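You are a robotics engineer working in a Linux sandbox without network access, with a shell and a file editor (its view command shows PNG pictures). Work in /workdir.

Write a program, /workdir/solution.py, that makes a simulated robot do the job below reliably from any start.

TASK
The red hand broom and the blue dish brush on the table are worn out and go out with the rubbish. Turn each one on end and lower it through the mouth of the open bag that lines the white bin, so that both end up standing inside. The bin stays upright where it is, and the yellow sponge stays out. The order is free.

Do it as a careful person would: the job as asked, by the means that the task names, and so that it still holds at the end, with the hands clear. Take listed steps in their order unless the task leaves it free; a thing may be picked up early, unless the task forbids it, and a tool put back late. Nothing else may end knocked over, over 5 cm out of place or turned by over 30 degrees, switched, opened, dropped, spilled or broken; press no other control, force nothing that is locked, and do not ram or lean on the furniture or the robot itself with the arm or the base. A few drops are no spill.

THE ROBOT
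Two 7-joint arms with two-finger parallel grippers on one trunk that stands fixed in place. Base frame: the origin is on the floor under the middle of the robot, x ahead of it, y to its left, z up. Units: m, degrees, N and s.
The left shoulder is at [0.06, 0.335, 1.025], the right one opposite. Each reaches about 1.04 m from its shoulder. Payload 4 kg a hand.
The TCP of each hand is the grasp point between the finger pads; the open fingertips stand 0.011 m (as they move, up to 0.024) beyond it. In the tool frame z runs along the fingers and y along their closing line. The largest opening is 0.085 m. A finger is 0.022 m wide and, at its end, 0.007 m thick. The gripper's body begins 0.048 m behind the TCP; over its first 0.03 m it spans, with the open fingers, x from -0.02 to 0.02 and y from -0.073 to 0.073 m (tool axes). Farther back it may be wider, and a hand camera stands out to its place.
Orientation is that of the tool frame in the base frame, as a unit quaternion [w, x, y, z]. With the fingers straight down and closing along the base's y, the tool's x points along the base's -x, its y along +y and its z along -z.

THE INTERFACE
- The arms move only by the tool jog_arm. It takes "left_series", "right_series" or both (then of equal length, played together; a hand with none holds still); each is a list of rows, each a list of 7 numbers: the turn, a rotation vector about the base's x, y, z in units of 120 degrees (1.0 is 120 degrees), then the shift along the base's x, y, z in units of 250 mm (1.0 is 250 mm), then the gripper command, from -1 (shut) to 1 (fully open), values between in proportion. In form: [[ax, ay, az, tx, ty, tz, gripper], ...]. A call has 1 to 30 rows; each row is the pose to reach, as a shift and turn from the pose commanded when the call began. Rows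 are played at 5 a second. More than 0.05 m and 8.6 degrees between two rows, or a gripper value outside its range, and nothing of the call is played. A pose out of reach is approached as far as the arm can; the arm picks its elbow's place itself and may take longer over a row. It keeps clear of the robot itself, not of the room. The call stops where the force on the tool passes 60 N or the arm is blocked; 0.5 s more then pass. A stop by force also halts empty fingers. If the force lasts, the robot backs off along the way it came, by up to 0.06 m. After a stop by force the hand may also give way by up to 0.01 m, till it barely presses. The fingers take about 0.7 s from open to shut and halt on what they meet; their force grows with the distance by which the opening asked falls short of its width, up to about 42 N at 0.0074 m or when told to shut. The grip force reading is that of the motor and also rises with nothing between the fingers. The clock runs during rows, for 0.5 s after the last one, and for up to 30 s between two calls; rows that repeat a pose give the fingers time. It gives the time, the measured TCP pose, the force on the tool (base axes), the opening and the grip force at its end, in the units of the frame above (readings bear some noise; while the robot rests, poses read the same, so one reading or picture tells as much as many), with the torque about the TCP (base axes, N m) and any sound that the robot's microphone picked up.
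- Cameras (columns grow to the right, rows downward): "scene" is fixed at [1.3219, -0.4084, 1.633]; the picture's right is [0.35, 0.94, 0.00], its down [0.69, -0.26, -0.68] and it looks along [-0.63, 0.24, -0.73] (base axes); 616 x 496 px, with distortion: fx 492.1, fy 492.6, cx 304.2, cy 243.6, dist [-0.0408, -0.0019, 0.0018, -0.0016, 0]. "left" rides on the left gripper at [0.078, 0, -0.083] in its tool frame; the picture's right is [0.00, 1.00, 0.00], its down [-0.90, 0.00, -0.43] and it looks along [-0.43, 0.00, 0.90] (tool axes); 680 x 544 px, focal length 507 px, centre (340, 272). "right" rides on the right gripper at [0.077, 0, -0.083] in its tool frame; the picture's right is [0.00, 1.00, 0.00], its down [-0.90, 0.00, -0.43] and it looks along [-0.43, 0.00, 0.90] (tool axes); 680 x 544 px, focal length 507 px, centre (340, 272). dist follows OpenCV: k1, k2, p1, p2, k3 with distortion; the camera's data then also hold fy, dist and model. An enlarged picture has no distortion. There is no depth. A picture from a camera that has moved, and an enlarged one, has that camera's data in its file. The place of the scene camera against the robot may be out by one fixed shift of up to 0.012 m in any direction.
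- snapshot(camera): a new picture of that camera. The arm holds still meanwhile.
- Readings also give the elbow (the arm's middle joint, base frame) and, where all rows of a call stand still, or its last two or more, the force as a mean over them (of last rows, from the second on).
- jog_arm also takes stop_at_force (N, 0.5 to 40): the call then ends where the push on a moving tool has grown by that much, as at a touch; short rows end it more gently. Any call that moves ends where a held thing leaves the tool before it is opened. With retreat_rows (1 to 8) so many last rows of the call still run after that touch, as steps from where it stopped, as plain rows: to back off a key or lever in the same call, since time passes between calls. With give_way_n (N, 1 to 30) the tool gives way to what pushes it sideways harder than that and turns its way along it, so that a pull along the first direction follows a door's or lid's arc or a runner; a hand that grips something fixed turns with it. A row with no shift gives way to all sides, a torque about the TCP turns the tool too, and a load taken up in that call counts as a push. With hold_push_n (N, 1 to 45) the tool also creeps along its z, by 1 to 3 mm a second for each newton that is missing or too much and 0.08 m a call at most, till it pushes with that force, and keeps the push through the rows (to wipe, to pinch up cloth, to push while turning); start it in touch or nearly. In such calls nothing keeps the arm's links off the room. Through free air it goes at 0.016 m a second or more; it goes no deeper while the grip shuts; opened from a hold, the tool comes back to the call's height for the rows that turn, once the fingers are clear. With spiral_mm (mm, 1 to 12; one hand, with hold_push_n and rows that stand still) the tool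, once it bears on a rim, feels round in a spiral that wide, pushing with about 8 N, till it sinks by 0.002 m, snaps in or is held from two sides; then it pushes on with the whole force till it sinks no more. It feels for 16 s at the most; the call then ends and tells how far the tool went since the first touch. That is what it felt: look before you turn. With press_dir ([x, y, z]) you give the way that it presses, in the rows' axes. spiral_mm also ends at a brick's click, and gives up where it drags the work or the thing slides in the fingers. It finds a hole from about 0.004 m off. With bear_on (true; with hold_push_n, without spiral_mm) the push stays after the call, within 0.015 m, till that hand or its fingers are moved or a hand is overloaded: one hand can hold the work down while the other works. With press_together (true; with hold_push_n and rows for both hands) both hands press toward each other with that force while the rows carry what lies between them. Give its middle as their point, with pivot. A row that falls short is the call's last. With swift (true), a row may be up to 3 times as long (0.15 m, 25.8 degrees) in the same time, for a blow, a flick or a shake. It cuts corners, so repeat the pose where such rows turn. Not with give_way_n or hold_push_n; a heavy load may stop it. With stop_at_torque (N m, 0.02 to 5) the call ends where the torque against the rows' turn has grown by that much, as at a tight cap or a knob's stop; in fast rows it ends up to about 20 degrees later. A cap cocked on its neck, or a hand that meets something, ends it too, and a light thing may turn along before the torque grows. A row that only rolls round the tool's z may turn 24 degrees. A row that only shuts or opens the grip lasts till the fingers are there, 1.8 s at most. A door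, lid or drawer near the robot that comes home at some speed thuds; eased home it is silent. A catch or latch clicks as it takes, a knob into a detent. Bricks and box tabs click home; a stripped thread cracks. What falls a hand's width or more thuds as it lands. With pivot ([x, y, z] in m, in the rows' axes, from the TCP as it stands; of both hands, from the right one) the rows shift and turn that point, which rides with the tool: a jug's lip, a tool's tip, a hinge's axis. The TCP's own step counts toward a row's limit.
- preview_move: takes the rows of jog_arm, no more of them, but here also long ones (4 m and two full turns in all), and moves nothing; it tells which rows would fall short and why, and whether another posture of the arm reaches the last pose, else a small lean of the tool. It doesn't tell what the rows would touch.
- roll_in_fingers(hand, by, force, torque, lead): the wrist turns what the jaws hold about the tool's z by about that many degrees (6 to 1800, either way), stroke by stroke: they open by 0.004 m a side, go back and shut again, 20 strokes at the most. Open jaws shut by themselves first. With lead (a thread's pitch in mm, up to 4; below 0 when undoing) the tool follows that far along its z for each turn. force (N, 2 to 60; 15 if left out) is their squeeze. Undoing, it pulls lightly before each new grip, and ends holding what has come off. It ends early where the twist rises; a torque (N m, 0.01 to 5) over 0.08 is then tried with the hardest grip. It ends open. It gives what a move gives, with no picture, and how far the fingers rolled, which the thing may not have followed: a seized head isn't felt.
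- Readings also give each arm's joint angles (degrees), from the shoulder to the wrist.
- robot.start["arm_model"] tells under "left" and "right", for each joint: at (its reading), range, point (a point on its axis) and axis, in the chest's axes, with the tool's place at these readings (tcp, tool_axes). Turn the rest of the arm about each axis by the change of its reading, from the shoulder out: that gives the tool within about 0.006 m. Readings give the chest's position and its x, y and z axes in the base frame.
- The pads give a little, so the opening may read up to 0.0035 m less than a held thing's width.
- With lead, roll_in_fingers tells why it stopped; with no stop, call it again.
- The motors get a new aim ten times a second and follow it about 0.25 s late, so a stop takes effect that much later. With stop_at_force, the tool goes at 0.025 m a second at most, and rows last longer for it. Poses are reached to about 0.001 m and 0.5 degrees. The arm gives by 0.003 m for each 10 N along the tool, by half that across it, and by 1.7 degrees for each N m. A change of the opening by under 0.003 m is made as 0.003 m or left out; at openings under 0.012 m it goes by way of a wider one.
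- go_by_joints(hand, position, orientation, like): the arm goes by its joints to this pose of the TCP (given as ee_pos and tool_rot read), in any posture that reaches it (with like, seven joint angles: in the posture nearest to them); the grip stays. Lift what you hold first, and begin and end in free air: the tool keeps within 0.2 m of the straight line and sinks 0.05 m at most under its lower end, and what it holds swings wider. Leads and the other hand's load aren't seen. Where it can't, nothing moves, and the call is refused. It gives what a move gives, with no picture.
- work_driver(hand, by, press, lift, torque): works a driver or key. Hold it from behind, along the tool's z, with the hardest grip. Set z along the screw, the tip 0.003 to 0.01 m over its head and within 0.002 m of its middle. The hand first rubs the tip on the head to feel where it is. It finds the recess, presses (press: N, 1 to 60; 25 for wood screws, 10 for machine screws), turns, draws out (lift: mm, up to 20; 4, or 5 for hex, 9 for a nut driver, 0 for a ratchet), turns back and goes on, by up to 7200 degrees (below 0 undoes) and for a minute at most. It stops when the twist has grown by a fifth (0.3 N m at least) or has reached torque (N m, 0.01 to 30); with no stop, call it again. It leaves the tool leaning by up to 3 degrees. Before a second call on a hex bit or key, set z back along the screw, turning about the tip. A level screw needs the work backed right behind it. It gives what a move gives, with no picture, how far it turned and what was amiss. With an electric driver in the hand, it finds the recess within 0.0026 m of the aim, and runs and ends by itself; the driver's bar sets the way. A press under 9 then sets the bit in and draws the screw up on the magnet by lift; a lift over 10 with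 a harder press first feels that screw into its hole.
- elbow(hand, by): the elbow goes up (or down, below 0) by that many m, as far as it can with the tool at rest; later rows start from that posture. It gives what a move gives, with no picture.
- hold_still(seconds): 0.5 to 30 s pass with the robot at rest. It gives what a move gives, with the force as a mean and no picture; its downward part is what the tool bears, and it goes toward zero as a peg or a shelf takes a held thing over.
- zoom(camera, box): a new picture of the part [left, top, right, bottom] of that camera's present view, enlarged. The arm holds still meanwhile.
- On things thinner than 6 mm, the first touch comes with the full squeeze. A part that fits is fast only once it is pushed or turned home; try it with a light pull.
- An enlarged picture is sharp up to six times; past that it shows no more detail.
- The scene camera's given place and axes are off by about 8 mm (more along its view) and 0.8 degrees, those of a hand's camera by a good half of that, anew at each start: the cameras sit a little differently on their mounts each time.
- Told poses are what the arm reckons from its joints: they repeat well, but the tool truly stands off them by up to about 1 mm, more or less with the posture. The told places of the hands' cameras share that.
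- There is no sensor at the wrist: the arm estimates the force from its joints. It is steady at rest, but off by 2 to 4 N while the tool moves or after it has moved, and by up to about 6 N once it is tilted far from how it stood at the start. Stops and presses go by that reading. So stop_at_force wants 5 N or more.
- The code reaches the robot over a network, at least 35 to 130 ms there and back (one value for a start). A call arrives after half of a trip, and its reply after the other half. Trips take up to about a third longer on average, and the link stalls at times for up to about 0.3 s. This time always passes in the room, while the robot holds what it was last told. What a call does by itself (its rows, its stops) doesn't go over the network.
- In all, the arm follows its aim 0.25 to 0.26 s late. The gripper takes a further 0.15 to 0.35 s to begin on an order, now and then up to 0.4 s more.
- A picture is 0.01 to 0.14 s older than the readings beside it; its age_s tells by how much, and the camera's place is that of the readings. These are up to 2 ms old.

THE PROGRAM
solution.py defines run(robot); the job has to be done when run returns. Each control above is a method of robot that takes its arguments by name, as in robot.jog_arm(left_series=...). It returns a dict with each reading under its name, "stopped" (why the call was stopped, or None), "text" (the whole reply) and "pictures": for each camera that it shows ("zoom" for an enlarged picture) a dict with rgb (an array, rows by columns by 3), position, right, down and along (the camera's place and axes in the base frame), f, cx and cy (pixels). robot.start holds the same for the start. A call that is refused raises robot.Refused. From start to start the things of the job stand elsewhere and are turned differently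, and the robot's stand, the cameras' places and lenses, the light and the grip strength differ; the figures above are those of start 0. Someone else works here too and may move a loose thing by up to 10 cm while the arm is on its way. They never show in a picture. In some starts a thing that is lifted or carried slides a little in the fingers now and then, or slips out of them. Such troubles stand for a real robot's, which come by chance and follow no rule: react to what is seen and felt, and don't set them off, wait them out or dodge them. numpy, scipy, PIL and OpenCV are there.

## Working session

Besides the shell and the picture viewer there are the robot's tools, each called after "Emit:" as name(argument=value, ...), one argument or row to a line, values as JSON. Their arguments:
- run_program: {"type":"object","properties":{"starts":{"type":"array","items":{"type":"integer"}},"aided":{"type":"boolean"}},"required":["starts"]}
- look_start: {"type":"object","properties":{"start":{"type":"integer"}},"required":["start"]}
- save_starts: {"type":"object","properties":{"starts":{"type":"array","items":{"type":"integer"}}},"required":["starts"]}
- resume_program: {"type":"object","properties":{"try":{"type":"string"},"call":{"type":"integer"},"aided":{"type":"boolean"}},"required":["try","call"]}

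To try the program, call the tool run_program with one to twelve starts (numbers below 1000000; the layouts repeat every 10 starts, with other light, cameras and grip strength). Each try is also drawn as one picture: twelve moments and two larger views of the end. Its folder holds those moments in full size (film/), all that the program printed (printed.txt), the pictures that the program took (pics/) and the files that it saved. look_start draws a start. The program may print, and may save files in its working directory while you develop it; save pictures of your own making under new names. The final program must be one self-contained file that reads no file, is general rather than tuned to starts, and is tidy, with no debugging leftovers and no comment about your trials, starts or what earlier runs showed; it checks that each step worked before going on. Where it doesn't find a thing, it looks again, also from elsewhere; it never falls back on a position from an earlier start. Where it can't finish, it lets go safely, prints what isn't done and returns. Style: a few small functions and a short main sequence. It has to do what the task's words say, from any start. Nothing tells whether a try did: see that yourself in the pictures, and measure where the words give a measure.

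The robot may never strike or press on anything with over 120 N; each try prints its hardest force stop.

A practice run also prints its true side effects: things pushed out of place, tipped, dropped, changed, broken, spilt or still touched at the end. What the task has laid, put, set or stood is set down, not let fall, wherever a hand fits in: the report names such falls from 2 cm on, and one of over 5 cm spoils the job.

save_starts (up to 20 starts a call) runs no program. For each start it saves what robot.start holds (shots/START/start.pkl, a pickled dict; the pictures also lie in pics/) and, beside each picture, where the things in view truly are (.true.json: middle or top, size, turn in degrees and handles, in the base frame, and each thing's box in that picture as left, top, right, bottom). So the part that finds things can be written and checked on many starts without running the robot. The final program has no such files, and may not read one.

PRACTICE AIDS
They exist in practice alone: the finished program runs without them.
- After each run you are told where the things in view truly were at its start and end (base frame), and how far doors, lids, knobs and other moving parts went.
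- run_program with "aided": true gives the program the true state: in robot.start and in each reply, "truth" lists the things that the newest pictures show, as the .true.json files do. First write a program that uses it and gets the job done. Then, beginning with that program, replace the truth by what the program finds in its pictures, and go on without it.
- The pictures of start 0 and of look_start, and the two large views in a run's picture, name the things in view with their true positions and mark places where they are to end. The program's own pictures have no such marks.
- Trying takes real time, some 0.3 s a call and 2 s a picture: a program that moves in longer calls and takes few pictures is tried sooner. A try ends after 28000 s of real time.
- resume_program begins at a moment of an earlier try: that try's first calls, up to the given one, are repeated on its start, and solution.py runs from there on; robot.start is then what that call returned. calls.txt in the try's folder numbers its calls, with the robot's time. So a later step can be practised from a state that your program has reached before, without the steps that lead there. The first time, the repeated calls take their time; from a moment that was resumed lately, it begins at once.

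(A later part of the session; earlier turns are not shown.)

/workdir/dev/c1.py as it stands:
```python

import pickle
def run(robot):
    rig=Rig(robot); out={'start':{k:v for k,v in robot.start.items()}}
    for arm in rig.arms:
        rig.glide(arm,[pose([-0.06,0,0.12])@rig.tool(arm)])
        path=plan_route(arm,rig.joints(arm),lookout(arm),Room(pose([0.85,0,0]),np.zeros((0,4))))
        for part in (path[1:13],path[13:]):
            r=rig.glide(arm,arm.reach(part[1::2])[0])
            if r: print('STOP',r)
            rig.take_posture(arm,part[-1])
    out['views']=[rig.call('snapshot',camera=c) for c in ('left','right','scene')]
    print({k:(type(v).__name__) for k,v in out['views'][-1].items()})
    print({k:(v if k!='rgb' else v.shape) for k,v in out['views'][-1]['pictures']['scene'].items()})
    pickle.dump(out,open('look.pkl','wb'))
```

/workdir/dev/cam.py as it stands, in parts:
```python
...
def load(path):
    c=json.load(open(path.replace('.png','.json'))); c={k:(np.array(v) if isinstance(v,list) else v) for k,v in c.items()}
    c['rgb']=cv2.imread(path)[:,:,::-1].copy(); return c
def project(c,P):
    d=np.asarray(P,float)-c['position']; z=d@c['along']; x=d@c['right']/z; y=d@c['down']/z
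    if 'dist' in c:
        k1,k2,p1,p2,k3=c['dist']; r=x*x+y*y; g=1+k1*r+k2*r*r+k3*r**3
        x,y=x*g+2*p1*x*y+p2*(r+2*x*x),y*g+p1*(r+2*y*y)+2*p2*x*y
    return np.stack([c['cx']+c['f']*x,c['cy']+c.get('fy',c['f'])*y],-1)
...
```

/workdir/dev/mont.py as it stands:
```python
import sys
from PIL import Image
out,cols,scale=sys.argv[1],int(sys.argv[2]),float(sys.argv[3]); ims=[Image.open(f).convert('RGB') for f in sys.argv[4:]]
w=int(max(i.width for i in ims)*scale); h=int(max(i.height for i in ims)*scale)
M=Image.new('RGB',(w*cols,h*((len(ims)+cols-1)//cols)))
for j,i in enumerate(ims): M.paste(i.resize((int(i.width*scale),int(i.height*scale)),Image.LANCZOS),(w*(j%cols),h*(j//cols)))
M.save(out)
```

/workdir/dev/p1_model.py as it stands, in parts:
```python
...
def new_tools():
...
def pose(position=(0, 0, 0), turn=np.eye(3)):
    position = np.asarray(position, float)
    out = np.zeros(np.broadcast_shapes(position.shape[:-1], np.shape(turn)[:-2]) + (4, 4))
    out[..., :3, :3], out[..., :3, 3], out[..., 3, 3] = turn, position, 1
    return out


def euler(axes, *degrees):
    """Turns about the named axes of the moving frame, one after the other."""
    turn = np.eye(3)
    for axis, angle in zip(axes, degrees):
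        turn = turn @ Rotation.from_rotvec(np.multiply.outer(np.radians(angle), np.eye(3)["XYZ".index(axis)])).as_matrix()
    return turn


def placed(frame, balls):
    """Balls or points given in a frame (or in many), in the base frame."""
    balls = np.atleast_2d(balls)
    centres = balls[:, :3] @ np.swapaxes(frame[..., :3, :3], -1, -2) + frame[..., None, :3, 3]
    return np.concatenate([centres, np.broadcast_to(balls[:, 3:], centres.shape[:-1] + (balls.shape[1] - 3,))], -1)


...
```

Emit:
run_program(
  starts=[0,1,2,3,4,5,6,7,8,9,10,12],
  aided=true,
)

```text
start 0: the program ran to its end; ended at 23 s after 10 calls; force stops 0; side effects: none; picture: runs/019_start0/film.png
truly, at the start (base frame, m): hand brush middle [0.679, 0.07, 0.789], turned 58.0 degrees; dish brush middle [0.7, -0.542, 0.77], turned -34.0 degrees; rubbish bin middle [0.75, -0.261, 0.93], turned 88.0 degrees
truly, at the end (base frame, m): hand brush middle [0.679, 0.07, 0.789], turned 58.0 degrees; dish brush middle [0.7, -0.542, 0.77], turned -34.0 degrees
{'stopped': 'NoneType', 'text': 'str', 'taken': 'str', 'truth': 'list', 'pictures': 'dict'}
{'position': array([ 1.3219, -0.4084,  1.633 ]), 'right': array([0.3533, 0.9355, 0.    ]), 'down': array([ 0.6873, -0.2596, -0.6784]), 'along': array([-0.6347,  0.2397, -0.7347]), 'f': 492.1, 'cx': 304.2, 'cy': 243.6, 'fy': 492.6, 'dist': array([-0.0408, -0.0019,  0.0018, -0.0016,  0.    ]), 'model': 'radial', 'age_s': 0.126, 'rgb': (496, 616, 3)}

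start 1: the program ran to its end; ended at 26 s after 13 calls; force stops 0; side effects: none; picture: runs/019_start1/film.png
truly, at the start (base frame, m): hand brush middle [0.715, 0.399, 0.789], turned 18.0 degrees; dish brush middle [0.772, -0.419, 0.77], turned -2.0 degrees
truly, at the end (base frame, m): hand brush middle [0.715, 0.399, 0.789], turned 18.0 degrees; dish brush middle [0.772, -0.419, 0.77], turned -2.0 degrees
{'stopped': 'NoneType', 'text': 'str', 'taken': 'str', 'truth': 'list', 'pictures': 'dict'}
{'position': array([ 1.071 , -0.3984,  1.7356]), 'right': array([0.6221, 0.7829, 0.    ]), 'down': array([ 0.6661, -0.5293, -0.5255]), 'along': array([-0.4114,  0.3269, -0.8508]), 'f': 416.3, 'cx': 304.2, 'cy': 243.6, 'fy': 416.7, 'dist': array([-0.0408, -0.0019,  0.0018, -0.0016,  0.    ]), 'model': 'radial', 'age_s': 0.109, 'rgb': (496, 616, 3)}

start 2: the program ran to its end; ended at 26 s after 13 calls; force stops 0; side effects: none; picture: runs/019_start2/film.png
truly, at the start (base frame, m): hand brush middle [0.67, 0.431, 0.789], turned -107.0 degrees; rubbish bin top [0.812, 0.079, 0.754], turned -5.0 degrees; dish brush middle [0.75, -0.147, 0.77], turned 178.0 degrees; rubbish bin middle [0.812, 0.079, 0.93], turned -5.0 degrees
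truly, at the end (base frame, m): hand brush middle [0.67, 0.431, 0.789], turned -107.0 degrees; rubbish bin top [0.812, 0.079, 0.754], turned -5.0 degrees; dish brush middle [0.75, -0.147, 0.77], turned 178.0 degrees
{'stopped': 'NoneType', 'text': 'str', 'taken': 'str', 'truth': 'list', 'pictures': 'dict'}
{'position': array([ 1.0877, -0.137 ,  1.6725]), 'right': array([0.473 , 0.8811, 0.    ]), 'down': array([ 0.7266, -0.3901, -0.5655]), 'along': array([-0.4983,  0.2675, -0.8247]), 'f': 449.1, 'cx': 304.2, 'cy': 243.6, 'fy': 449.5, 'dist': array([-0.0408, -0.0019,  0.0018, -0.0016,  0.    ]), 'model': 'radial', 'age_s': 0.107, 'rgb': (496, 616, 3)}

start 3: the program ran to its end; ended at 21 s after 11 calls; force stops 0; side effects: none; picture: runs/019_start3/film.png
truly, at the start (base frame, m): hand brush middle [0.741, 0.443, 0.789], turned -30.0 degrees; dish brush middle [0.731, -0.364, 0.77], turned -5.0 degrees; rubbish bin middle [0.715, 0.143, 0.93], turned -180.0 degrees
truly, at the end (base frame, m): hand brush middle [0.741, 0.443, 0.789], turned -30.0 degrees; dish brush middle [0.731, -0.364, 0.77], turned -5.0 degrees
{'stopped': 'NoneType', 'text': 'str', 'taken': 'str', 'truth': 'list', 'pictures': 'dict'}
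{'position': array([1.3669, 0.5136, 1.4193]), 'right': array([-0.4407,  0.8976,  0.    ]), 'down': array([ 0.4963,  0.2437, -0.8333]), 'along': array([-0.748 , -0.3672, -0.5529]), 'f': 430.5, 'cx': 304.2, 'cy': 243.6, 'fy': 430.8, 'dist': array([-0.0408, -0.0019,  0.0018, -0.0016,  0.    ]), 'model': 'radial', 'age_s': 0.121, 'rgb': (496, 616, 3)}

start 4: the program ran to its end; ended at 25 s after 13 calls; force stops 0; side effects: none; picture: runs/019_start4/film.png
truly, at the start (base frame, m): hand brush middle [0.686, 0.455, 0.789], turned 116.0 degrees; dish brush middle [0.702, -0.308, 0.77], turned -14.0 degrees; rubbish bin middle [0.655, -0.001, 0.93], turned 115.0 degrees
truly, at the end (base frame, m): hand brush middle [0.686, 0.455, 0.789], turned 116.0 degrees; dish brush middle [0.702, -0.308, 0.77], turned -14.0 degrees
{'stopped': 'NoneType', 'text': 'str', 'taken': 'str', 'truth': 'list', 'pictures': 'dict'}
{'position': array([ 0.7202, -0.4325,  1.7079]), 'right': array([0.937 , 0.3494, 0.    ]), 'down': array([ 0.3092, -0.8291, -0.4657]), 'along': array([-0.1627,  0.4364, -0.8849]), 'f': 408.1, 'cx': 304.2, 'cy': 243.6, 'fy': 408.4, 'dist': array([-0.0408, -0.0019,  0.0018, -0.0016,  0.    ]), 'model': 'radial', 'age_s': 0.103, 'rgb': (496, 616, 3)}

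start 5: the program ran to its end; ended at 22 s after 12 calls; force stops 0; side effects: none; picture: runs/019_start5/film.png
truly, at the start (base frame, m): hand brush middle [0.757, 0.546, 0.789], turned -88.0 degrees; dish brush middle [0.67, -0.459, 0.77], turned 100.0 degrees; rubbish bin middle [0.732, -0.069, 0.93], turned 173.0 degrees
truly, at the end (base frame, m): hand brush middle [0.757, 0.546, 0.789], turned -88.0 degrees; dish brush middle [0.67, -0.459, 0.77], turned 100.0 degrees
{'stopped': 'NoneType', 'text': 'str', 'taken': 'str', 'truth': 'list', 'pictures': 'dict'}
{'position': array([ 1.1634, -0.5122,  1.6762]), 'right': array([0.6377, 0.7703, 0.    ]), 'down': array([ 0.5991, -0.4959, -0.6287]), 'along': array([-0.4843,  0.4009, -0.7777]), 'f': 489.6, 'cx': 304.2, 'cy': 243.6, 'fy': 490.0, 'dist': array([-0.0408, -0.0019,  0.0018, -0.0016,  0.    ]), 'model': 'radial', 'age_s': 0.105, 'rgb': (496, 616, 3)}

start 6: the program ran to its end; ended at 23 s after 13 calls; force stops 0; side effects: none; picture: runs/019_start6/film.png
truly, at the start (base frame, m): hand brush middle [0.669, 0.596, 0.789], turned -116.0 degrees; dish brush middle [0.735, -0.418, 0.77], turned -38.0 degrees; rubbish bin middle [0.775, 0.0, 0.93], turned 90.0 degrees
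truly, at the end (base frame, m): hand brush middle [0.669, 0.596, 0.789], turned -116.0 degrees; dish brush middle [0.735, -0.418, 0.77], turned -38.0 degrees
{'stopped': 'NoneType', 'text': 'str', 'taken': 'str', 'truth': 'list', 'pictures': 'dict'}
{'position': array([ 1.3439, -0.4422,  1.5495]), 'right': array([0.4795, 0.8776, 0.    ]), 'down': array([ 0.5951, -0.3252, -0.7349]), 'along': array([-0.6449,  0.3524, -0.6782]), 'f': 488.3, 'cx': 304.2, 'cy': 243.6, 'fy': 488.7, 'dist': array([-0.0408, -0.0019,  0.0018, -0.0016,  0.    ]), 'model': 'radial', 'age_s': 0.104, 'rgb': (496, 616, 3)}

start 7: the program ran to its end; ended at 21 s after 11 calls; force stops 0; side effects: none; picture: runs/019_start7/film.png
truly, at the start (base frame, m): hand brush middle [0.886, 0.31, 0.789], turned -93.0 degrees; dish brush middle [0.801, -0.3, 0.77], turned -87.0 degrees; rubbish bin middle [0.825, 0.0, 0.93], turned 90.0 degrees
truly, at the end (base frame, m): hand brush middle [0.886, 0.31, 0.789], turned -93.0 degrees; dish brush middle [0.801, -0.3, 0.77], turned -87.0 degrees
{'stopped': 'NoneType', 'text': 'str', 'taken': 'str', 'truth': 'list', 'pictures': 'dict'}
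{'position': array([ 1.1034, -0.3352,  1.7185]), 'right': array([0.6245, 0.7811, 0.    ]), 'down': array([ 0.6399, -0.5116, -0.5734]), 'along': array([-0.4478,  0.358 , -0.8193]), 'f': 414.0, 'cx': 304.2, 'cy': 243.6, 'fy': 414.4, 'dist': array([-0.0408, -0.0019,  0.0018, -0.0016,  0.    ]), 'model': 'radial', 'age_s': 0.053, 'rgb': (496, 616, 3)}

start 8: the program ran to its end; ended at 26 s after 13 calls; force stops 0; side effects: none; picture: runs/019_start8/film.png
truly, at the start (base frame, m): hand brush middle [0.726, 0.385, 0.789], turned -30.0 degrees; dish brush middle [0.752, -0.209, 0.77], turned -164.0 degrees; rubbish bin middle [0.793, 0.034, 0.93], turned 3.0 degrees
truly, at the end (base frame, m): hand brush middle [0.726, 0.385, 0.789], turned -30.0 degrees; dish brush middle [0.752, -0.209, 0.77], turned -164.0 degrees
{'stopped': 'NoneType', 'text': 'str', 'taken': 'str', 'truth': 'list', 'pictures': 'dict'}
{'position': array([ 1.2714, -0.1479,  1.5732]), 'right': array([0.328 , 0.9447, 0.    ]), 'down': array([ 0.6905, -0.2397, -0.6825]), 'along': array([-0.6447,  0.2239, -0.7309]), 'f': 523.0, 'cx': 304.2, 'cy': 243.6, 'fy': 523.4, 'dist': array([-0.0408, -0.0019,  0.0018, -0.0016,  0.    ]), 'model': 'radial', 'age_s': 0.108, 'rgb': (496, 616, 3)}

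start 9: the program ran to its end; ended at 24 s after 12 calls; force stops 0; side effects: none; picture: runs/019_start9/film.png
truly, at the start (base frame, m): hand brush middle [0.77, 0.186, 0.789], turned 116.0 degrees; dish brush middle [0.634, -0.408, 0.77], turned 31.0 degrees; rubbish bin middle [0.663, -0.079, 0.93], turned 176.0 degrees
truly, at the end (base frame, m): hand brush middle [0.77, 0.186, 0.789], turned 116.0 degrees; dish brush middle [0.634, -0.408, 0.77], turned 31.0 degrees
{'stopped': 'NoneType', 'text': 'str', 'taken': 'str', 'truth': 'list', 'pictures': 'dict'}
{'position': array([ 1.1239, -0.3228,  1.5996]), 'right': array([0.4412, 0.8974, 0.    ]), 'down': array([ 0.7265, -0.3572, -0.587 ]), 'along': array([-0.5268,  0.259 , -0.8096]), 'f': 573.4, 'cx': 304.2, 'cy': 243.6, 'fy': 573.9, 'dist': array([-0.0408, -0.0019,  0.0018, -0.0016,  0.    ]), 'model': 'radial', 'age_s': 0.074, 'rgb': (496, 616, 3)}

start 10: the program ran to its end; ended at 20 s after 10 calls; force stops 0; side effects: none; picture: runs/019_start10/film.png
truly, at the start (base frame, m): hand brush middle [0.679, 0.07, 0.789], turned 58.0 degrees; rubbish bin top [0.75, -0.261, 0.754], turned 88.0 degrees; dish brush middle [0.7, -0.542, 0.77], turned -34.0 degrees; rubbish bin middle [0.75, -0.261, 0.93], turned 88.0 degrees
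truly, at the end (base frame, m): hand brush middle [0.679, 0.07, 0.789], turned 58.0 degrees; rubbish bin top [0.75, -0.261, 0.754], turned 88.0 degrees; dish brush middle [0.7, -0.542, 0.77], turned -34.0 degrees
{'stopped': 'NoneType', 'text': 'str', 'taken': 'str', 'truth': 'list', 'pictures': 'dict'}
{'position': array([ 0.8437, -0.6261,  1.7755]), 'right': array([0.8417, 0.5399, 0.    ]), 'down': array([ 0.4749, -0.7404, -0.4758]), 'along': array([-0.2569,  0.4005, -0.8796]), 'f': 379.2, 'cx': 304.2, 'cy': 243.6, 'fy': 379.5, 'dist': array([-0.0408, -0.0019,  0.0018, -0.0016,  0.    ]), 'model': 'radial', 'age_s': 0.036, 'rgb': (496, 616, 3)}

start 12: the program ran to its end; ended at 25 s after 13 calls; force stops 0; side effects: none; picture: runs/019_start12/film.png
truly, at the start (base frame, m): hand brush middle [0.67, 0.431, 0.789], turned -107.0 degrees; dish brush middle [0.75, -0.147, 0.77], turned 178.0 degrees; rubbish bin middle [0.812, 0.079, 0.93], turned -5.0 degrees
truly, at the end (base frame, m): hand brush middle [0.67, 0.431, 0.789], turned -107.0 degrees; dish brush middle [0.75, -0.147, 0.77], turned 178.0 degrees
{'stopped': 'NoneType', 'text': 'str', 'taken': 'str', 'truth': 'list', 'pictures': 'dict'}
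{'position': array([ 1.3811, -0.0344,  1.367 ]), 'right': array([0.2271, 0.9739, 0.    ]), 'down': array([ 0.5578, -0.1301, -0.8197]), 'along': array([-0.7983,  0.1861, -0.5728]), 'f': 583.0, 'cx': 304.2, 'cy': 243.6, 'fy': 583.5, 'dist': array([-0.0408, -0.0019,  0.0018, -0.0016,  0.    ]), 'model': 'radial', 'age_s': 0.123, 'rgb': (496, 616, 3)}
```

View /tmp/m.png

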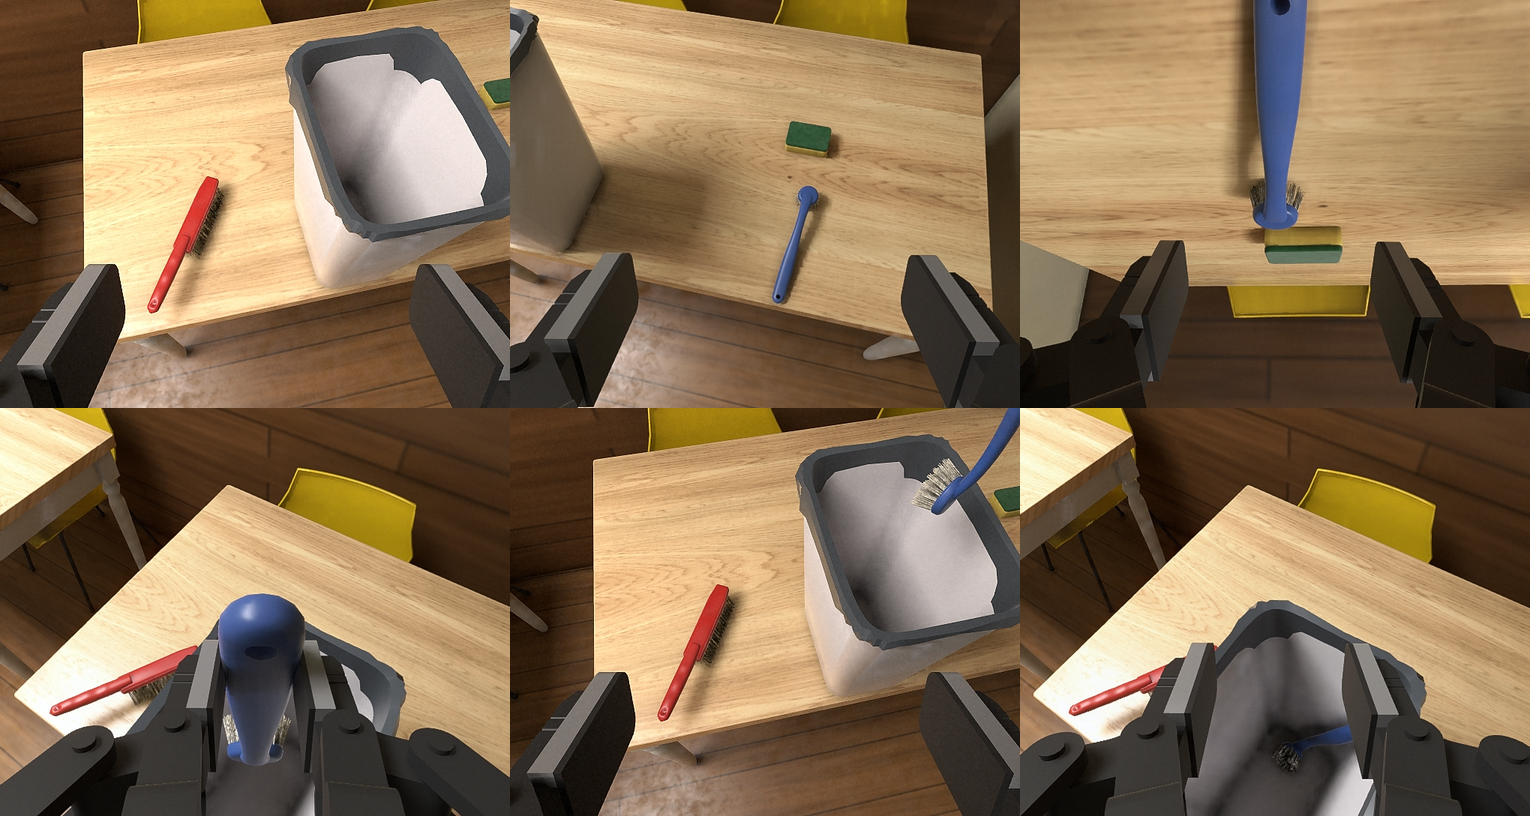

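```bash
cd /workdir/dev; sed -i '/^    print(/d' c1.py; cat p1_model.py p2_plan.py p4_rig.py c1.py > ../solution.py; ls ../runs/019_start0
```

```text
calls.txt
film
film.png
look.pkl
pics
printed.txt
solution.py
```

Emit:
run_program(
  starts=[11,13,14,15,16,17,18,19,20,22,24,25],
  aided=true,
)

```text
start 11: the program ran to its end; ended at 23 s after 13 calls; force stops 0; side effects: none; picture: runs/020_start11/film.png
truly, at the start (base frame, m): hand brush middle [0.715, 0.398, 0.789], turned 18.0 degrees; dish brush middle [0.772, -0.419, 0.77], turned -2.0 degrees; rubbish bin middle [0.825, 0.0, 0.93], turned 90.0 degrees
truly, at the end (base frame, m): hand brush middle [0.715, 0.398, 0.789], turned 18.0 degrees; dish brush middle [0.772, -0.419, 0.77], turned -2.0 degrees

start 13: the program ran to its end; ended at 22 s after 12 calls; force stops 0; side effects: none; picture: runs/020_start13/film.png
truly, at the start (base frame, m): hand brush middle [0.741, 0.443, 0.789], turned -30.0 degrees; dish brush middle [0.731, -0.364, 0.77], turned -5.0 degrees; rubbish bin middle [0.715, 0.143, 0.93], turned -180.0 degrees
truly, at the end (base frame, m): hand brush middle [0.741, 0.443, 0.789], turned -30.0 degrees; dish brush middle [0.731, -0.364, 0.77], turned -5.0 degrees

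start 14: the program ran to its end; ended at 23 s after 12 calls; force stops 0; side effects: none; picture: runs/020_start14/film.png
truly, at the start (base frame, m): hand brush middle [0.687, 0.454, 0.789], turned 116.0 degrees; dish brush middle [0.702, -0.308, 0.77], turned -14.0 degrees; rubbish bin middle [0.655, -0.001, 0.93], turned 115.0 degrees; sponge middle [0.875, -0.25, 0.766], turned 90.0 degrees
truly, at the end (base frame, m): hand brush middle [0.687, 0.454, 0.789], turned 116.0 degrees; dish brush middle [0.702, -0.308, 0.77], turned -14.0 degrees

start 15: the program ran to its end; ended at 21 s after 12 calls; force stops 0; side effects: none; picture: runs/020_start15/film.png
truly, at the start (base frame, m): hand brush middle [0.757, 0.546, 0.789], turned -88.0 degrees; dish brush middle [0.67, -0.459, 0.77], turned 100.0 degrees; rubbish bin middle [0.732, -0.069, 0.93], turned 173.0 degrees; sponge middle [0.925, -0.3, 0.766], turned 90.0 degrees
truly, at the end (base frame, m): hand brush middle [0.757, 0.546, 0.789], turned -88.0 degrees; dish brush middle [0.67, -0.459, 0.77], turned 100.0 degrees

start 16: the program ran to its end; ended at 23 s after 13 calls; force stops 0; side effects: none; picture: runs/020_start16/film.png
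truly, at the start (base frame, m): hand brush middle [0.669, 0.596, 0.789], turned -116.0 degrees; dish brush middle [0.735, -0.418, 0.77], turned -38.0 degrees; rubbish bin middle [0.775, 0.0, 0.93], turned 90.0 degrees
truly, at the end (base frame, m): hand brush middle [0.669, 0.596, 0.789], turned -116.0 degrees; dish brush middle [0.735, -0.418, 0.77], turned -38.0 degrees

start 17: the program ran to its end; ended at 25 s after 13 calls; force stops 0; side effects: none; picture: runs/020_start17/film.png
truly, at the start (base frame, m): hand brush middle [0.886, 0.31, 0.789], turned -93.0 degrees; dish brush middle [0.801, -0.3, 0.77], turned -87.0 degrees; rubbish bin middle [0.825, 0.0, 0.93], turned 90.0 degrees
truly, at the end (base frame, m): hand brush middle [0.886, 0.31, 0.789], turned -93.0 degrees; dish brush middle [0.801, -0.3, 0.77], turned -87.0 degrees

start 18: the program ran to its end; ended at 26 s after 13 calls; force stops 0; side effects: none; picture: runs/020_start18/film.png
truly, at the start (base frame, m): hand brush middle [0.726, 0.385, 0.789], turned -30.0 degrees; dish brush middle [0.752, -0.209, 0.77], turned -164.0 degrees; rubbish bin middle [0.793, 0.034, 0.93], turned 3.0 degrees
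truly, at the end (base frame, m): hand brush middle [0.726, 0.385, 0.789], turned -30.0 degrees; dish brush middle [0.752, -0.209, 0.77], turned -164.0 degrees

start 19: the program ran to its end; ended at 25 s after 12 calls; force stops 0; side effects: none; picture: runs/020_start19/film.png
truly, at the start (base frame, m): hand brush middle [0.77, 0.186, 0.789], turned 116.0 degrees; dish brush middle [0.634, -0.408, 0.77], turned 31.0 degrees; rubbish bin middle [0.663, -0.079, 0.93], turned 176.0 degrees
truly, at the end (base frame, m): hand brush middle [0.77, 0.186, 0.789], turned 116.0 degrees; dish brush middle [0.634, -0.408, 0.77], turned 31.0 degrees

start 20: the program ran to its end; ended at 23 s after 10 calls; force stops 0; side effects: none; picture: runs/020_start20/film.png
truly, at the start (base frame, m): hand brush middle [0.679, 0.07, 0.789], turned 58.0 degrees; dish brush middle [0.7, -0.542, 0.77], turned -34.0 degrees; rubbish bin middle [0.75, -0.261, 0.93], turned 88.0 degrees
truly, at the end (base frame, m): hand brush middle [0.679, 0.07, 0.789], turned 58.0 degrees; dish brush middle [0.7, -0.542, 0.77], turned -34.0 degrees

start 22: the program ran to its end; ended at 21 s after 12 calls; force stops 0; side effects: none; picture: runs/020_start22/film.png
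truly, at the start (base frame, m): hand brush middle [0.67, 0.431, 0.789], turned -107.0 degrees; dish brush middle [0.75, -0.147, 0.77], turned 178.0 degrees; rubbish bin middle [0.812, 0.079, 0.93], turned -5.0 degrees
truly, at the end (base frame, m): hand brush middle [0.67, 0.431, 0.789], turned -107.0 degrees; dish brush middle [0.75, -0.147, 0.77], turned 178.0 degrees

start 24: the program ran to its end; ended at 25 s after 13 calls; force stops 0; side effects: none; picture: runs/020_start24/film.png
truly, at the start (base frame, m): hand brush middle [0.686, 0.455, 0.789], turned 116.0 degrees; dish brush middle [0.702, -0.308, 0.77], turned -14.0 degrees; rubbish bin middle [0.655, -0.001, 0.93], turned 115.0 degrees; sponge middle [0.875, -0.25, 0.766], turned 90.0 degrees
truly, at the end (base frame, m): hand brush middle [0.686, 0.455, 0.789], turned 116.0 degrees; dish brush middle [0.702, -0.308, 0.77], turned -14.0 degrees

start 25: the program ran to its end; ended at 26 s after 13 calls; force stops 0; side effects: none; picture: runs/020_start25/film.png
truly, at the start (base frame, m): hand brush middle [0.757, 0.546, 0.789], turned -88.0 degrees; dish brush middle [0.67, -0.459, 0.77], turned 100.0 degrees; rubbish bin middle [0.732, -0.069, 0.93], turned 173.0 degrees
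truly, at the end (base frame, m): hand brush middle [0.757, 0.546, 0.789], turned -88.0 degrees; dish brush middle [0.67, -0.459, 0.77], turned 100.0 degrees
```

```bash
cd /workdir; ls runs | tr '\n' ' '; python3 dev/mont.py /tmp/m.png 6 0.45 $(for s in 0 1 2 3 4 5 6 7 8 9 10 12; do ls runs/019_start$s/pics/*_left.png | tail -1; ls runs/019_start$s/pics/*_right.png | tail -1; done)
```

```text
002_start3 003_start3 004_start3 005_start3 005_start7 006_start3 006_start7 007_start3 008_start7 009_start3 010_start7 011_start7 012_start7 013_start7 014_start11 014_start3 015_start3 016_start11 016_start21 016_start31 016_start41 017_start21 017_start41 018_start21 018_start31 019_start0 019_start1 019_start10 019_start12 019_start2 019_start3 019_start4 019_start5 019_start6 019_start7 019_start8 019_start9 020_start11 020_start13 020_start14 020_start15 020_start16 020_start17 020_start18 020_start19 020_start20 020_start22 020_start24 020_start25 
```

View /tmp/m.png

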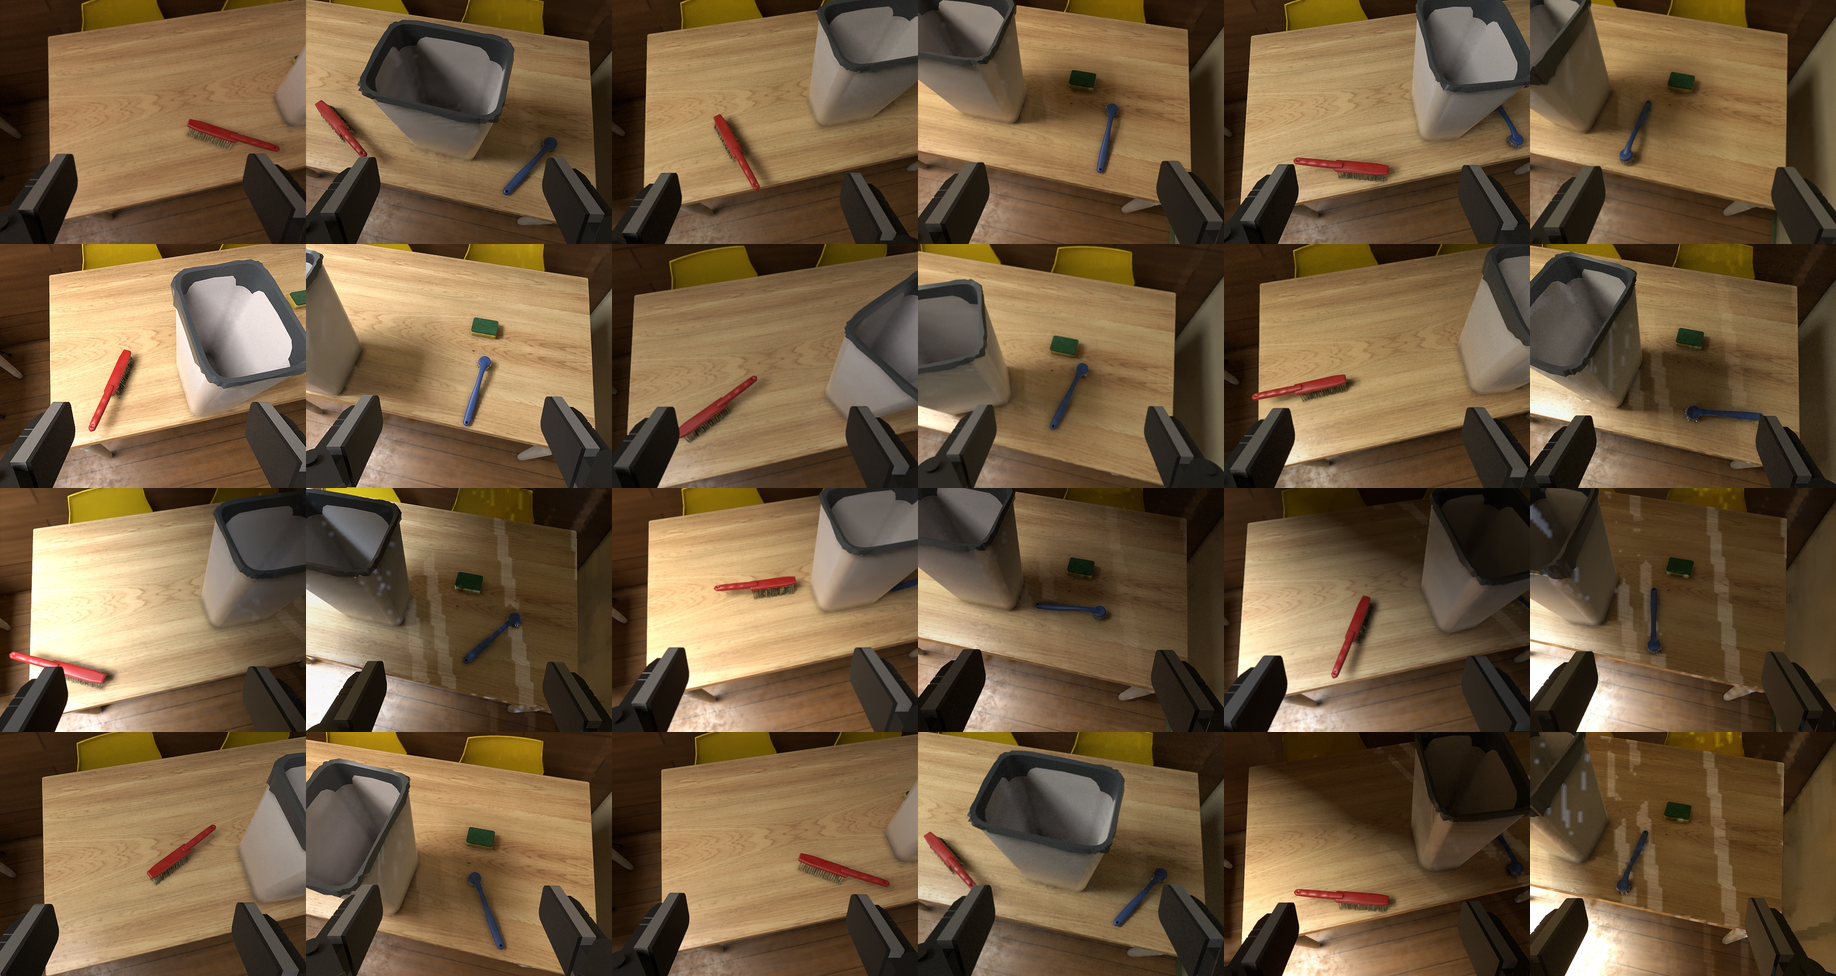

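```bash
cd /workdir/dev; cat > data.py <<'EOF'
import pickle,glob,numpy as np,cv2
np.set_printoptions(precision=3,suppress=True,linewidth=170)
LAY={0:((.75,-.261,88),(.679,.07,58),(.70,-.542,-34)),1:((.825,0,90),(.715,.399,18),(.772,-.419,-2)),2:((.812,.079,-5),(.67,.431,-107),(.75,-.147,178)),3:((.715,.143,180),(.741,.443,-30),(.731,-.364,-5)),4:((.655,-.001,115),(.686,.455,116),(.702,-.308,-14)),5:((.732,-.069,173),(.757,.546,-88),(.67,-.459,100)),6:((.775,0,90),(.669,.596,-116),(.735,-.418,-38)),7:((.825,0,90),(.886,.31,-93),(.801,-.3,-87)),8:((.793,.034,3),(.726,.385,-30),(.752,-.209,-164)),9:((.663,-.079,176),(.77,.186,116),(.634,-.408,31))}
LOOK={int(p.split('start')[1].split('/')[0]):p for p in glob.glob('/workdir/runs/0*_start*/look.pkl')}
def look(s):
    d=pickle.load(open(LOOK[s],'rb')); return d['start'],[v['pictures'][c] for v,c in zip(d['views'],('left','right','scene'))]
def tile(ims,cols,scale=1,out='/tmp/m.png'):
    ims=[cv2.resize(np.ascontiguousarray(i if i.ndim==3 else np.dstack([i]*3)),None,fx=scale,fy=scale,interpolation=cv2.INTER_AREA) for i in ims]
    h=max(i.shape[0] for i in ims); w=max(i.shape[1] for i in ims); M=np.zeros((h*((len(ims)+cols-1)//cols),w*cols,3),np.uint8)
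    for j,i in enumerate(ims): M[h*(j//cols):h*(j//cols)+i.shape[0],w*(j%cols):w*(j%cols)+i.shape[1]]=i
    cv2.imwrite(out,M[:,:,::-1])
EOF
python3 - <<'EOF'
from data import *
ims=[]
for s in (12,8,6):
    st,v=look(s)
    ims+=[np.uint8(255*(p['rgb']/255)**0.5) for p in v]
    for p in v:
        a=np.log(cv2.GaussianBlur(p['rgb'].astype(np.float32),(0,0),1)+4)
        ims.append(np.uint8(np.clip((a[...,0]-a[...,2]+0.4)*160,0,255)))
tile(ims,6,0.48)
EOF
```

```text
(no output)
```

View /tmp/m.png

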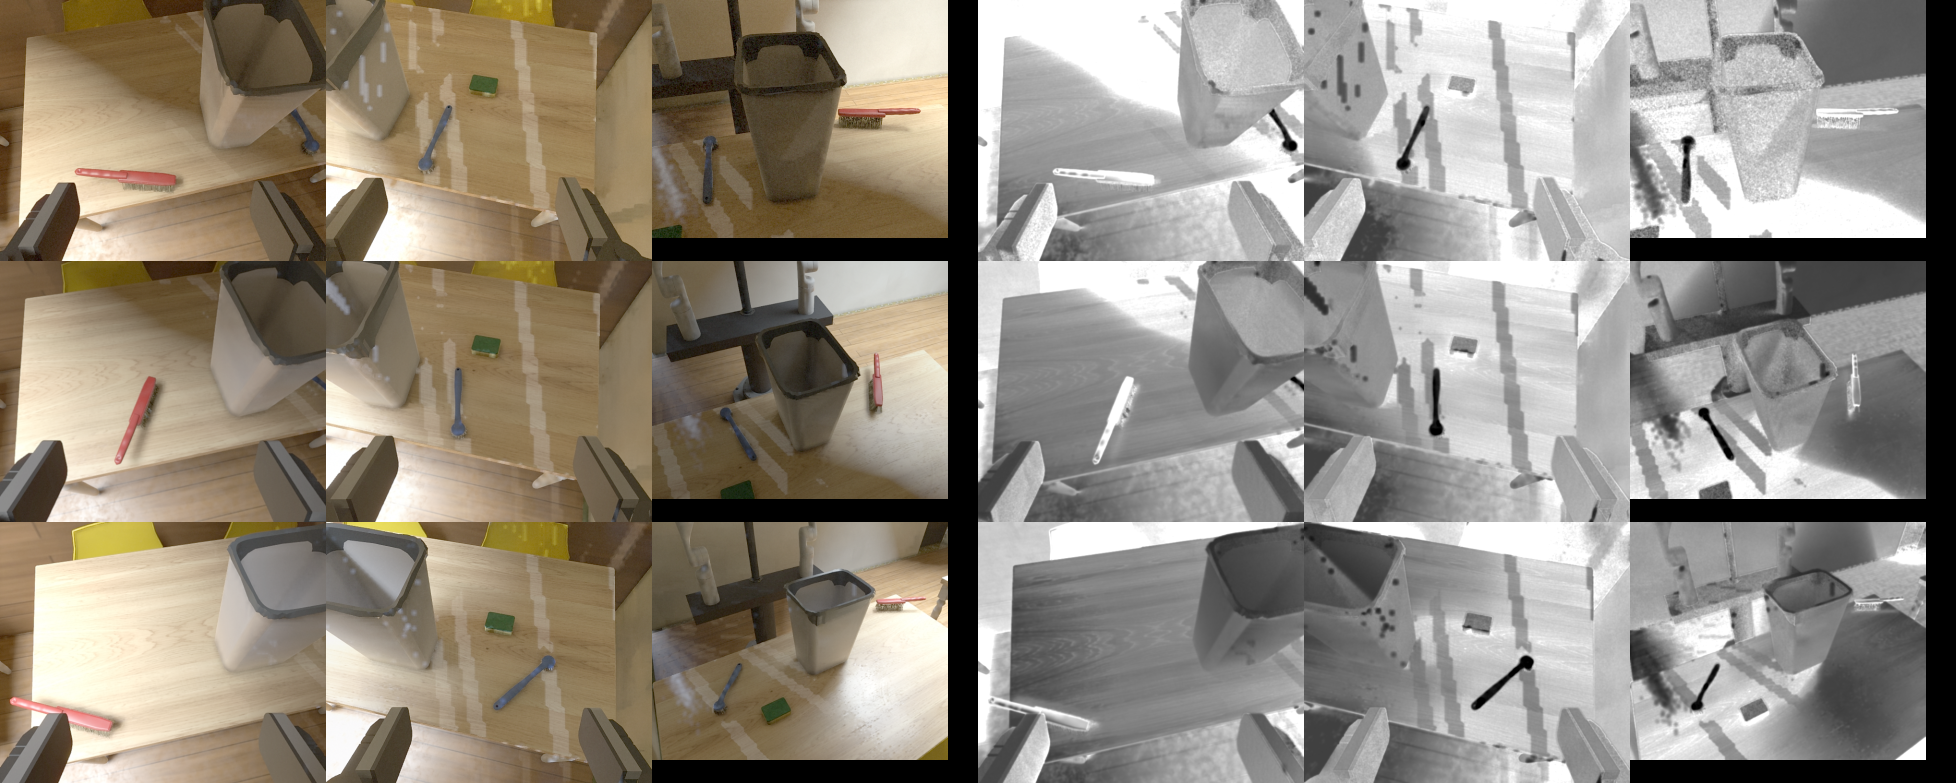

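```bash
cd /workdir/dev; python3 - <<'EOF'
from data import *
import matplotlib
EOF
python3 - <<'EOF'
from data import *
from cam import project
exec(open('p1_model.py').read())
canvas=np.zeros((700,900,3),np.float32)
def put(P,col):
    u=np.clip(((P[:,0]+1.5)*220).astype(int),0,899); v=np.clip(((P[:,1]+1.2)*200).astype(int),0,699)
    np.add.at(canvas[...,col],(v,u),1)
for s in sorted(LOOK):
    st,v=look(s)
    for p in v:
        a=np.log(cv2.GaussianBlur(p['rgb'].astype(np.float32),(0,0),1)+3)
        f=np.dstack([a[...,0]-a[...,1],a[...,1]-a[...,2]])
        put(f[::2,::2].reshape(-1,2),1)
im=np.uint8(np.clip(np.log1p(canvas[...,1])*40,0,255)); im=cv2.applyColorMap(im,cv2.COLORMAP_INFERNO)
for x in np.arange(-1.5,2.6,0.5): u=int((x+1.5)*220); cv2.line(im,(u,0),(u,699),(90,90,90)); cv2.putText(im,'%.1f'%x,(u+2,12),0,0.4,(255,255,255))
for y in np.arange(-1,2.3,0.5): u=int((y+1.2)*200); cv2.line(im,(0,u),(899,u),(90,90,90)); cv2.putText(im,'%.1f'%y,(2,u-2),0,0.4,(255,255,255))
cv2.imwrite('/tmp/m.png',im)
EOF
```

```text
Traceback (most recent call last):
  File "<stdin>", line 2, in <module>
ModuleNotFoundError: No module named 'matplotlib'
```

View /tmp/m.png

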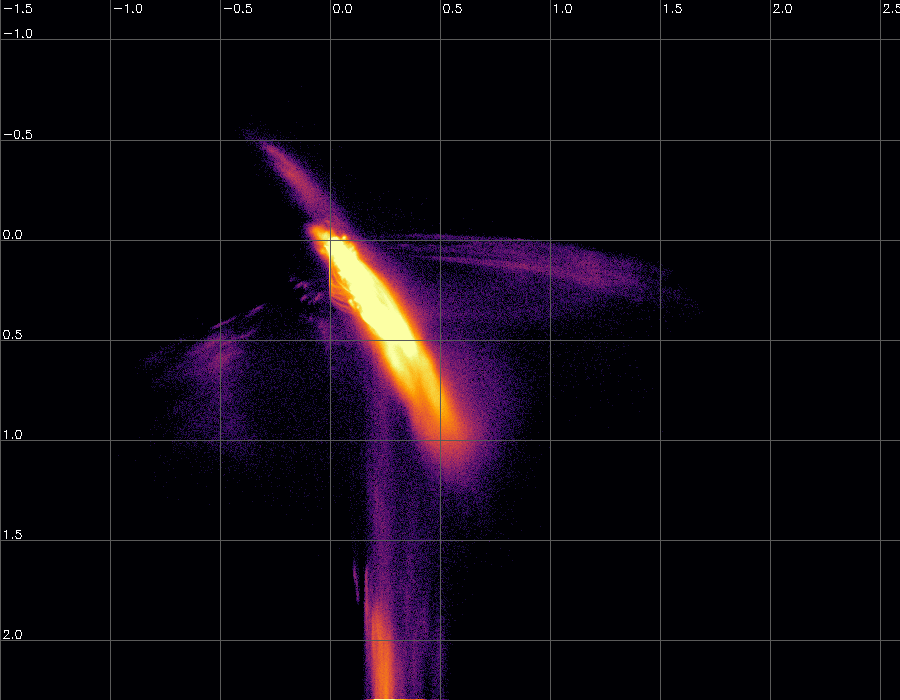

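```bash
cd /workdir/dev; python3 - <<'EOF'
from data import *
from cam import project
exec(open('p1_model.py').read())
for s in sorted(LOOK):
    st,v=look(s); L=LAY[s%10]; tools=new_tools(); line='%2d '%s
    for p in v:
        a=np.log(cv2.GaussianBlur(p['rgb'].astype(np.float32),(0,0),1)+3)
        F=[a[...,2]-a[...,0],a[...,0]-a[...,1]-0.7*np.maximum(a[...,1]-a[...,2],0)]
        for t,f,(x,y,yaw),z in zip(tools,F,(L[2],L[1]),(.77,.789)):
            uv=project(p,placed(pose([x,y,z],euler('Z',yaw)),t.plastic)[:,:3]); m=np.zeros(f.shape,np.uint8)
            for u in uv: cv2.circle(m,tuple(int(k) for k in u),22,1,-1)
            near=f[m>0]; far=cv2.erode(np.where(m>0,-9,f).astype(np.float32),np.ones((3,3))).max()
            top=np.sort(near)[::-1]
            line+='%s %5.2f %5.2f /%5.2f | '%(t.name[0],*(top[[40,300]] if len(top)>400 else (np.nan,np.nan)),far)
    print(line)
EOF
```

```text
 0 d   nan   nan /-0.06 | h  1.43  1.35 / 0.71 | d  0.69  0.61 / 0.07 | h  1.06  0.99 / 0.12 | d  0.48  0.34 /-0.06 | h  1.01  0.83 / 0.18 | 
 1 d   nan   nan / 0.02 | h  1.22  1.15 / 0.60 | d  0.58  0.52 /-0.03 | h   nan   nan / 0.11 | d  0.59  0.50 /-0.06 | h  0.56  0.32 / 0.16 | 
 2 d  0.77  0.69 / 0.09 | h  1.26  1.20 / 0.28 | d  0.59  0.49 /-0.08 | h   nan   nan / 0.07 | d  0.66  0.40 /-0.02 | h  0.77  0.62 / 0.09 | 
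 3 d   nan   nan / 0.08 | h  1.25  1.20 / 0.32 | d  0.78  0.72 / 0.10 | h   nan   nan / 0.10 | d  0.62  0.41 / 0.08 | h  1.29  1.17 / 0.43 | 
 4 d   nan   nan / 0.06 | h  1.13  1.07 / 0.24 | d  0.56  0.52 / 0.05 | h   nan   nan / 0.08 | d  0.50  0.42 / 0.06 | h  0.72  0.60 / 0.14 | 
 5 d   nan   nan /-0.00 | h  1.16  1.08 / 0.78 | d  0.67  0.57 / 0.04 | h   nan   nan / 0.15 | d  0.67  0.60 / 0.13 | h  0.82  0.69 / 0.30 | 
 6 d   nan   nan / 0.16 | h  1.15  1.06 / 0.32 | d  0.77  0.61 / 0.27 | h   nan   nan / 0.20 | d  0.58  0.36 / 0.21 | h  0.78  0.63 / 0.21 | 
 7 d  0.57  0.48 / 0.02 | h  1.34  1.25 / 0.28 | d  0.67  0.62 / 0.00 | h  0.06  0.06 / 0.35 | d  0.55  0.38 /-0.05 | h  0.83  0.59 / 0.29 | 
 8 d  0.55 -0.05 / 0.05 | h  1.41  1.36 / 0.38 | d  0.66  0.41 / 0.25 | h   nan   nan / 0.24 | d  0.76  0.56 / 0.23 | h  1.03  0.86 / 0.20 | 
 9 d   nan   nan / 0.03 | h  1.27  1.23 / 0.25 | d  0.51  0.47 /-0.01 | h  0.09  0.08 / 0.18 | d  0.58  0.49 / 0.03 | h  0.95  0.85 / 0.19 | 
10 d   nan   nan /-0.10 | h  1.41  1.35 / 0.39 | d  0.70  0.64 / 0.10 | h  1.07  1.00 / 0.35 | d  0.52  0.35 / 0.06 | h  0.48  0.10 / 0.11 | 
11 d   nan   nan / 0.07 | h  1.28  1.21 / 0.69 | d  0.76  0.66 / 0.15 | h   nan   nan / 0.47 | d  0.65  0.55 / 0.06 | h  1.09  0.89 / 0.28 | 
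12 d  0.60  0.34 /-0.01 | h  1.24  1.17 / 0.65 | d  0.49  0.30 / 0.05 | h   nan   nan / 0.10 | d  0.50  0.30 / 0.01 | h  1.09  0.97 / 0.52 | 
13 d   nan   nan / 0.01 | h  1.21  1.17 / 0.44 | d  0.63  0.57 /-0.02 | h   nan   nan / 0.07 | d  0.66  0.58 / 0.02 | h  0.95  0.76 / 0.16 | 
14 d   nan   nan / 0.13 | h  1.14  1.06 / 0.11 | d  0.57  0.49 / 0.05 | h   nan   nan / 0.15 | d  0.57  0.46 / 0.11 | h  0.80  0.65 / 0.40 | 
15 d   nan   nan /-0.03 | h  1.16  1.10 / 0.41 | d  0.60  0.54 /-0.02 | h   nan   nan / 0.29 | d  0.56  0.49 /-0.04 | h  0.74  0.64 / 0.13 | 
16 d   nan   nan / 0.00 | h  1.09  1.02 / 0.33 | d  0.63  0.57 / 0.03 | h   nan   nan / 0.24 | d  0.55  0.18 / 0.02 | h  1.06  0.93 / 0.36 | 
17 d  0.77  0.64 / 0.16 | h  1.41  1.31 / 0.47 | d  0.82  0.72 / 0.17 | h  0.04  0.04 / 0.55 | d  0.74  0.64 / 0.02 | h  0.81  0.68 / 0.44 | 
18 d  0.59  0.29 / 0.16 | h  1.31  1.25 / 0.15 | d  0.66  0.58 / 0.05 | h   nan   nan / 0.24 | d  0.74  0.67 / 0.07 | h  1.13  1.02 / 0.24 | 
19 d   nan   nan / 0.12 | h  1.32  1.26 / 0.36 | d  0.67  0.62 / 0.13 | h  0.08  0.07 / 0.14 | d  0.81  0.68 / 0.24 | h  0.89  0.67 / 0.16 | 
20 d   nan   nan /-0.06 | h  1.30  1.24 / 0.21 | d  0.58  0.54 /-0.02 | h  1.06  1.00 / 0.07 | d  0.56  0.49 /-0.03 | h  0.98  0.85 / 0.27 | 
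22 d  0.93  0.87 / 0.17 | h  1.34  1.28 / 0.57 | d  0.77  0.69 / 0.14 | h   nan   nan / 0.39 | d  0.88  0.69 / 0.15 | h  1.09  1.01 / 0.31 | 
24 d   nan   nan / 0.03 | h  1.08  1.00 / 0.28 | d  0.47  0.41 /-0.02 | h   nan   nan / 0.17 | d  0.37  0.25 /-0.08 | h  0.87  0.74 / 0.11 | 
25 d   nan   nan / 0.20 | h  1.15  1.07 / 0.54 | d  0.78  0.74 / 0.15 | h   nan   nan / 0.16 | d  0.76  0.69 / 0.12 | h  1.06  0.83 / 0.18 | 
```

```bash
cd /workdir/dev; python3 - <<'EOF'
from data import *
from cam import load,rectify,grid,project
exec(open('p1_model.py').read())
import json
for f in sorted(glob.glob('/workdir/runs/00[4-9]*/pics/*_[lr]*.png')+glob.glob('/workdir/runs/01[0-8]*/pics/*_[lr]*.png')):
    c=json.load(open(f.replace('.png','.json')))
    if c['position'][2]<1.0 and '000_' not in f: print(f[14:],c['position'],c['along'])
EOF
```

```text
005_start3/pics/026_right.png [0.4994, -0.3436, 0.8958] [0.9214, -0.0798, -0.3805]
005_start3/pics/063_left.png [0.5216, 0.5697, 0.9238] [0.8308, -0.4791, -0.2832]
005_start7/pics/043_right.png [0.5559, -0.1252, 0.8975] [0.6502, -0.6544, -0.3861]
005_start7/pics/098_left.png [0.6611, 0.4891, 0.9236] [0.6782, -0.6779, -0.2837]
```

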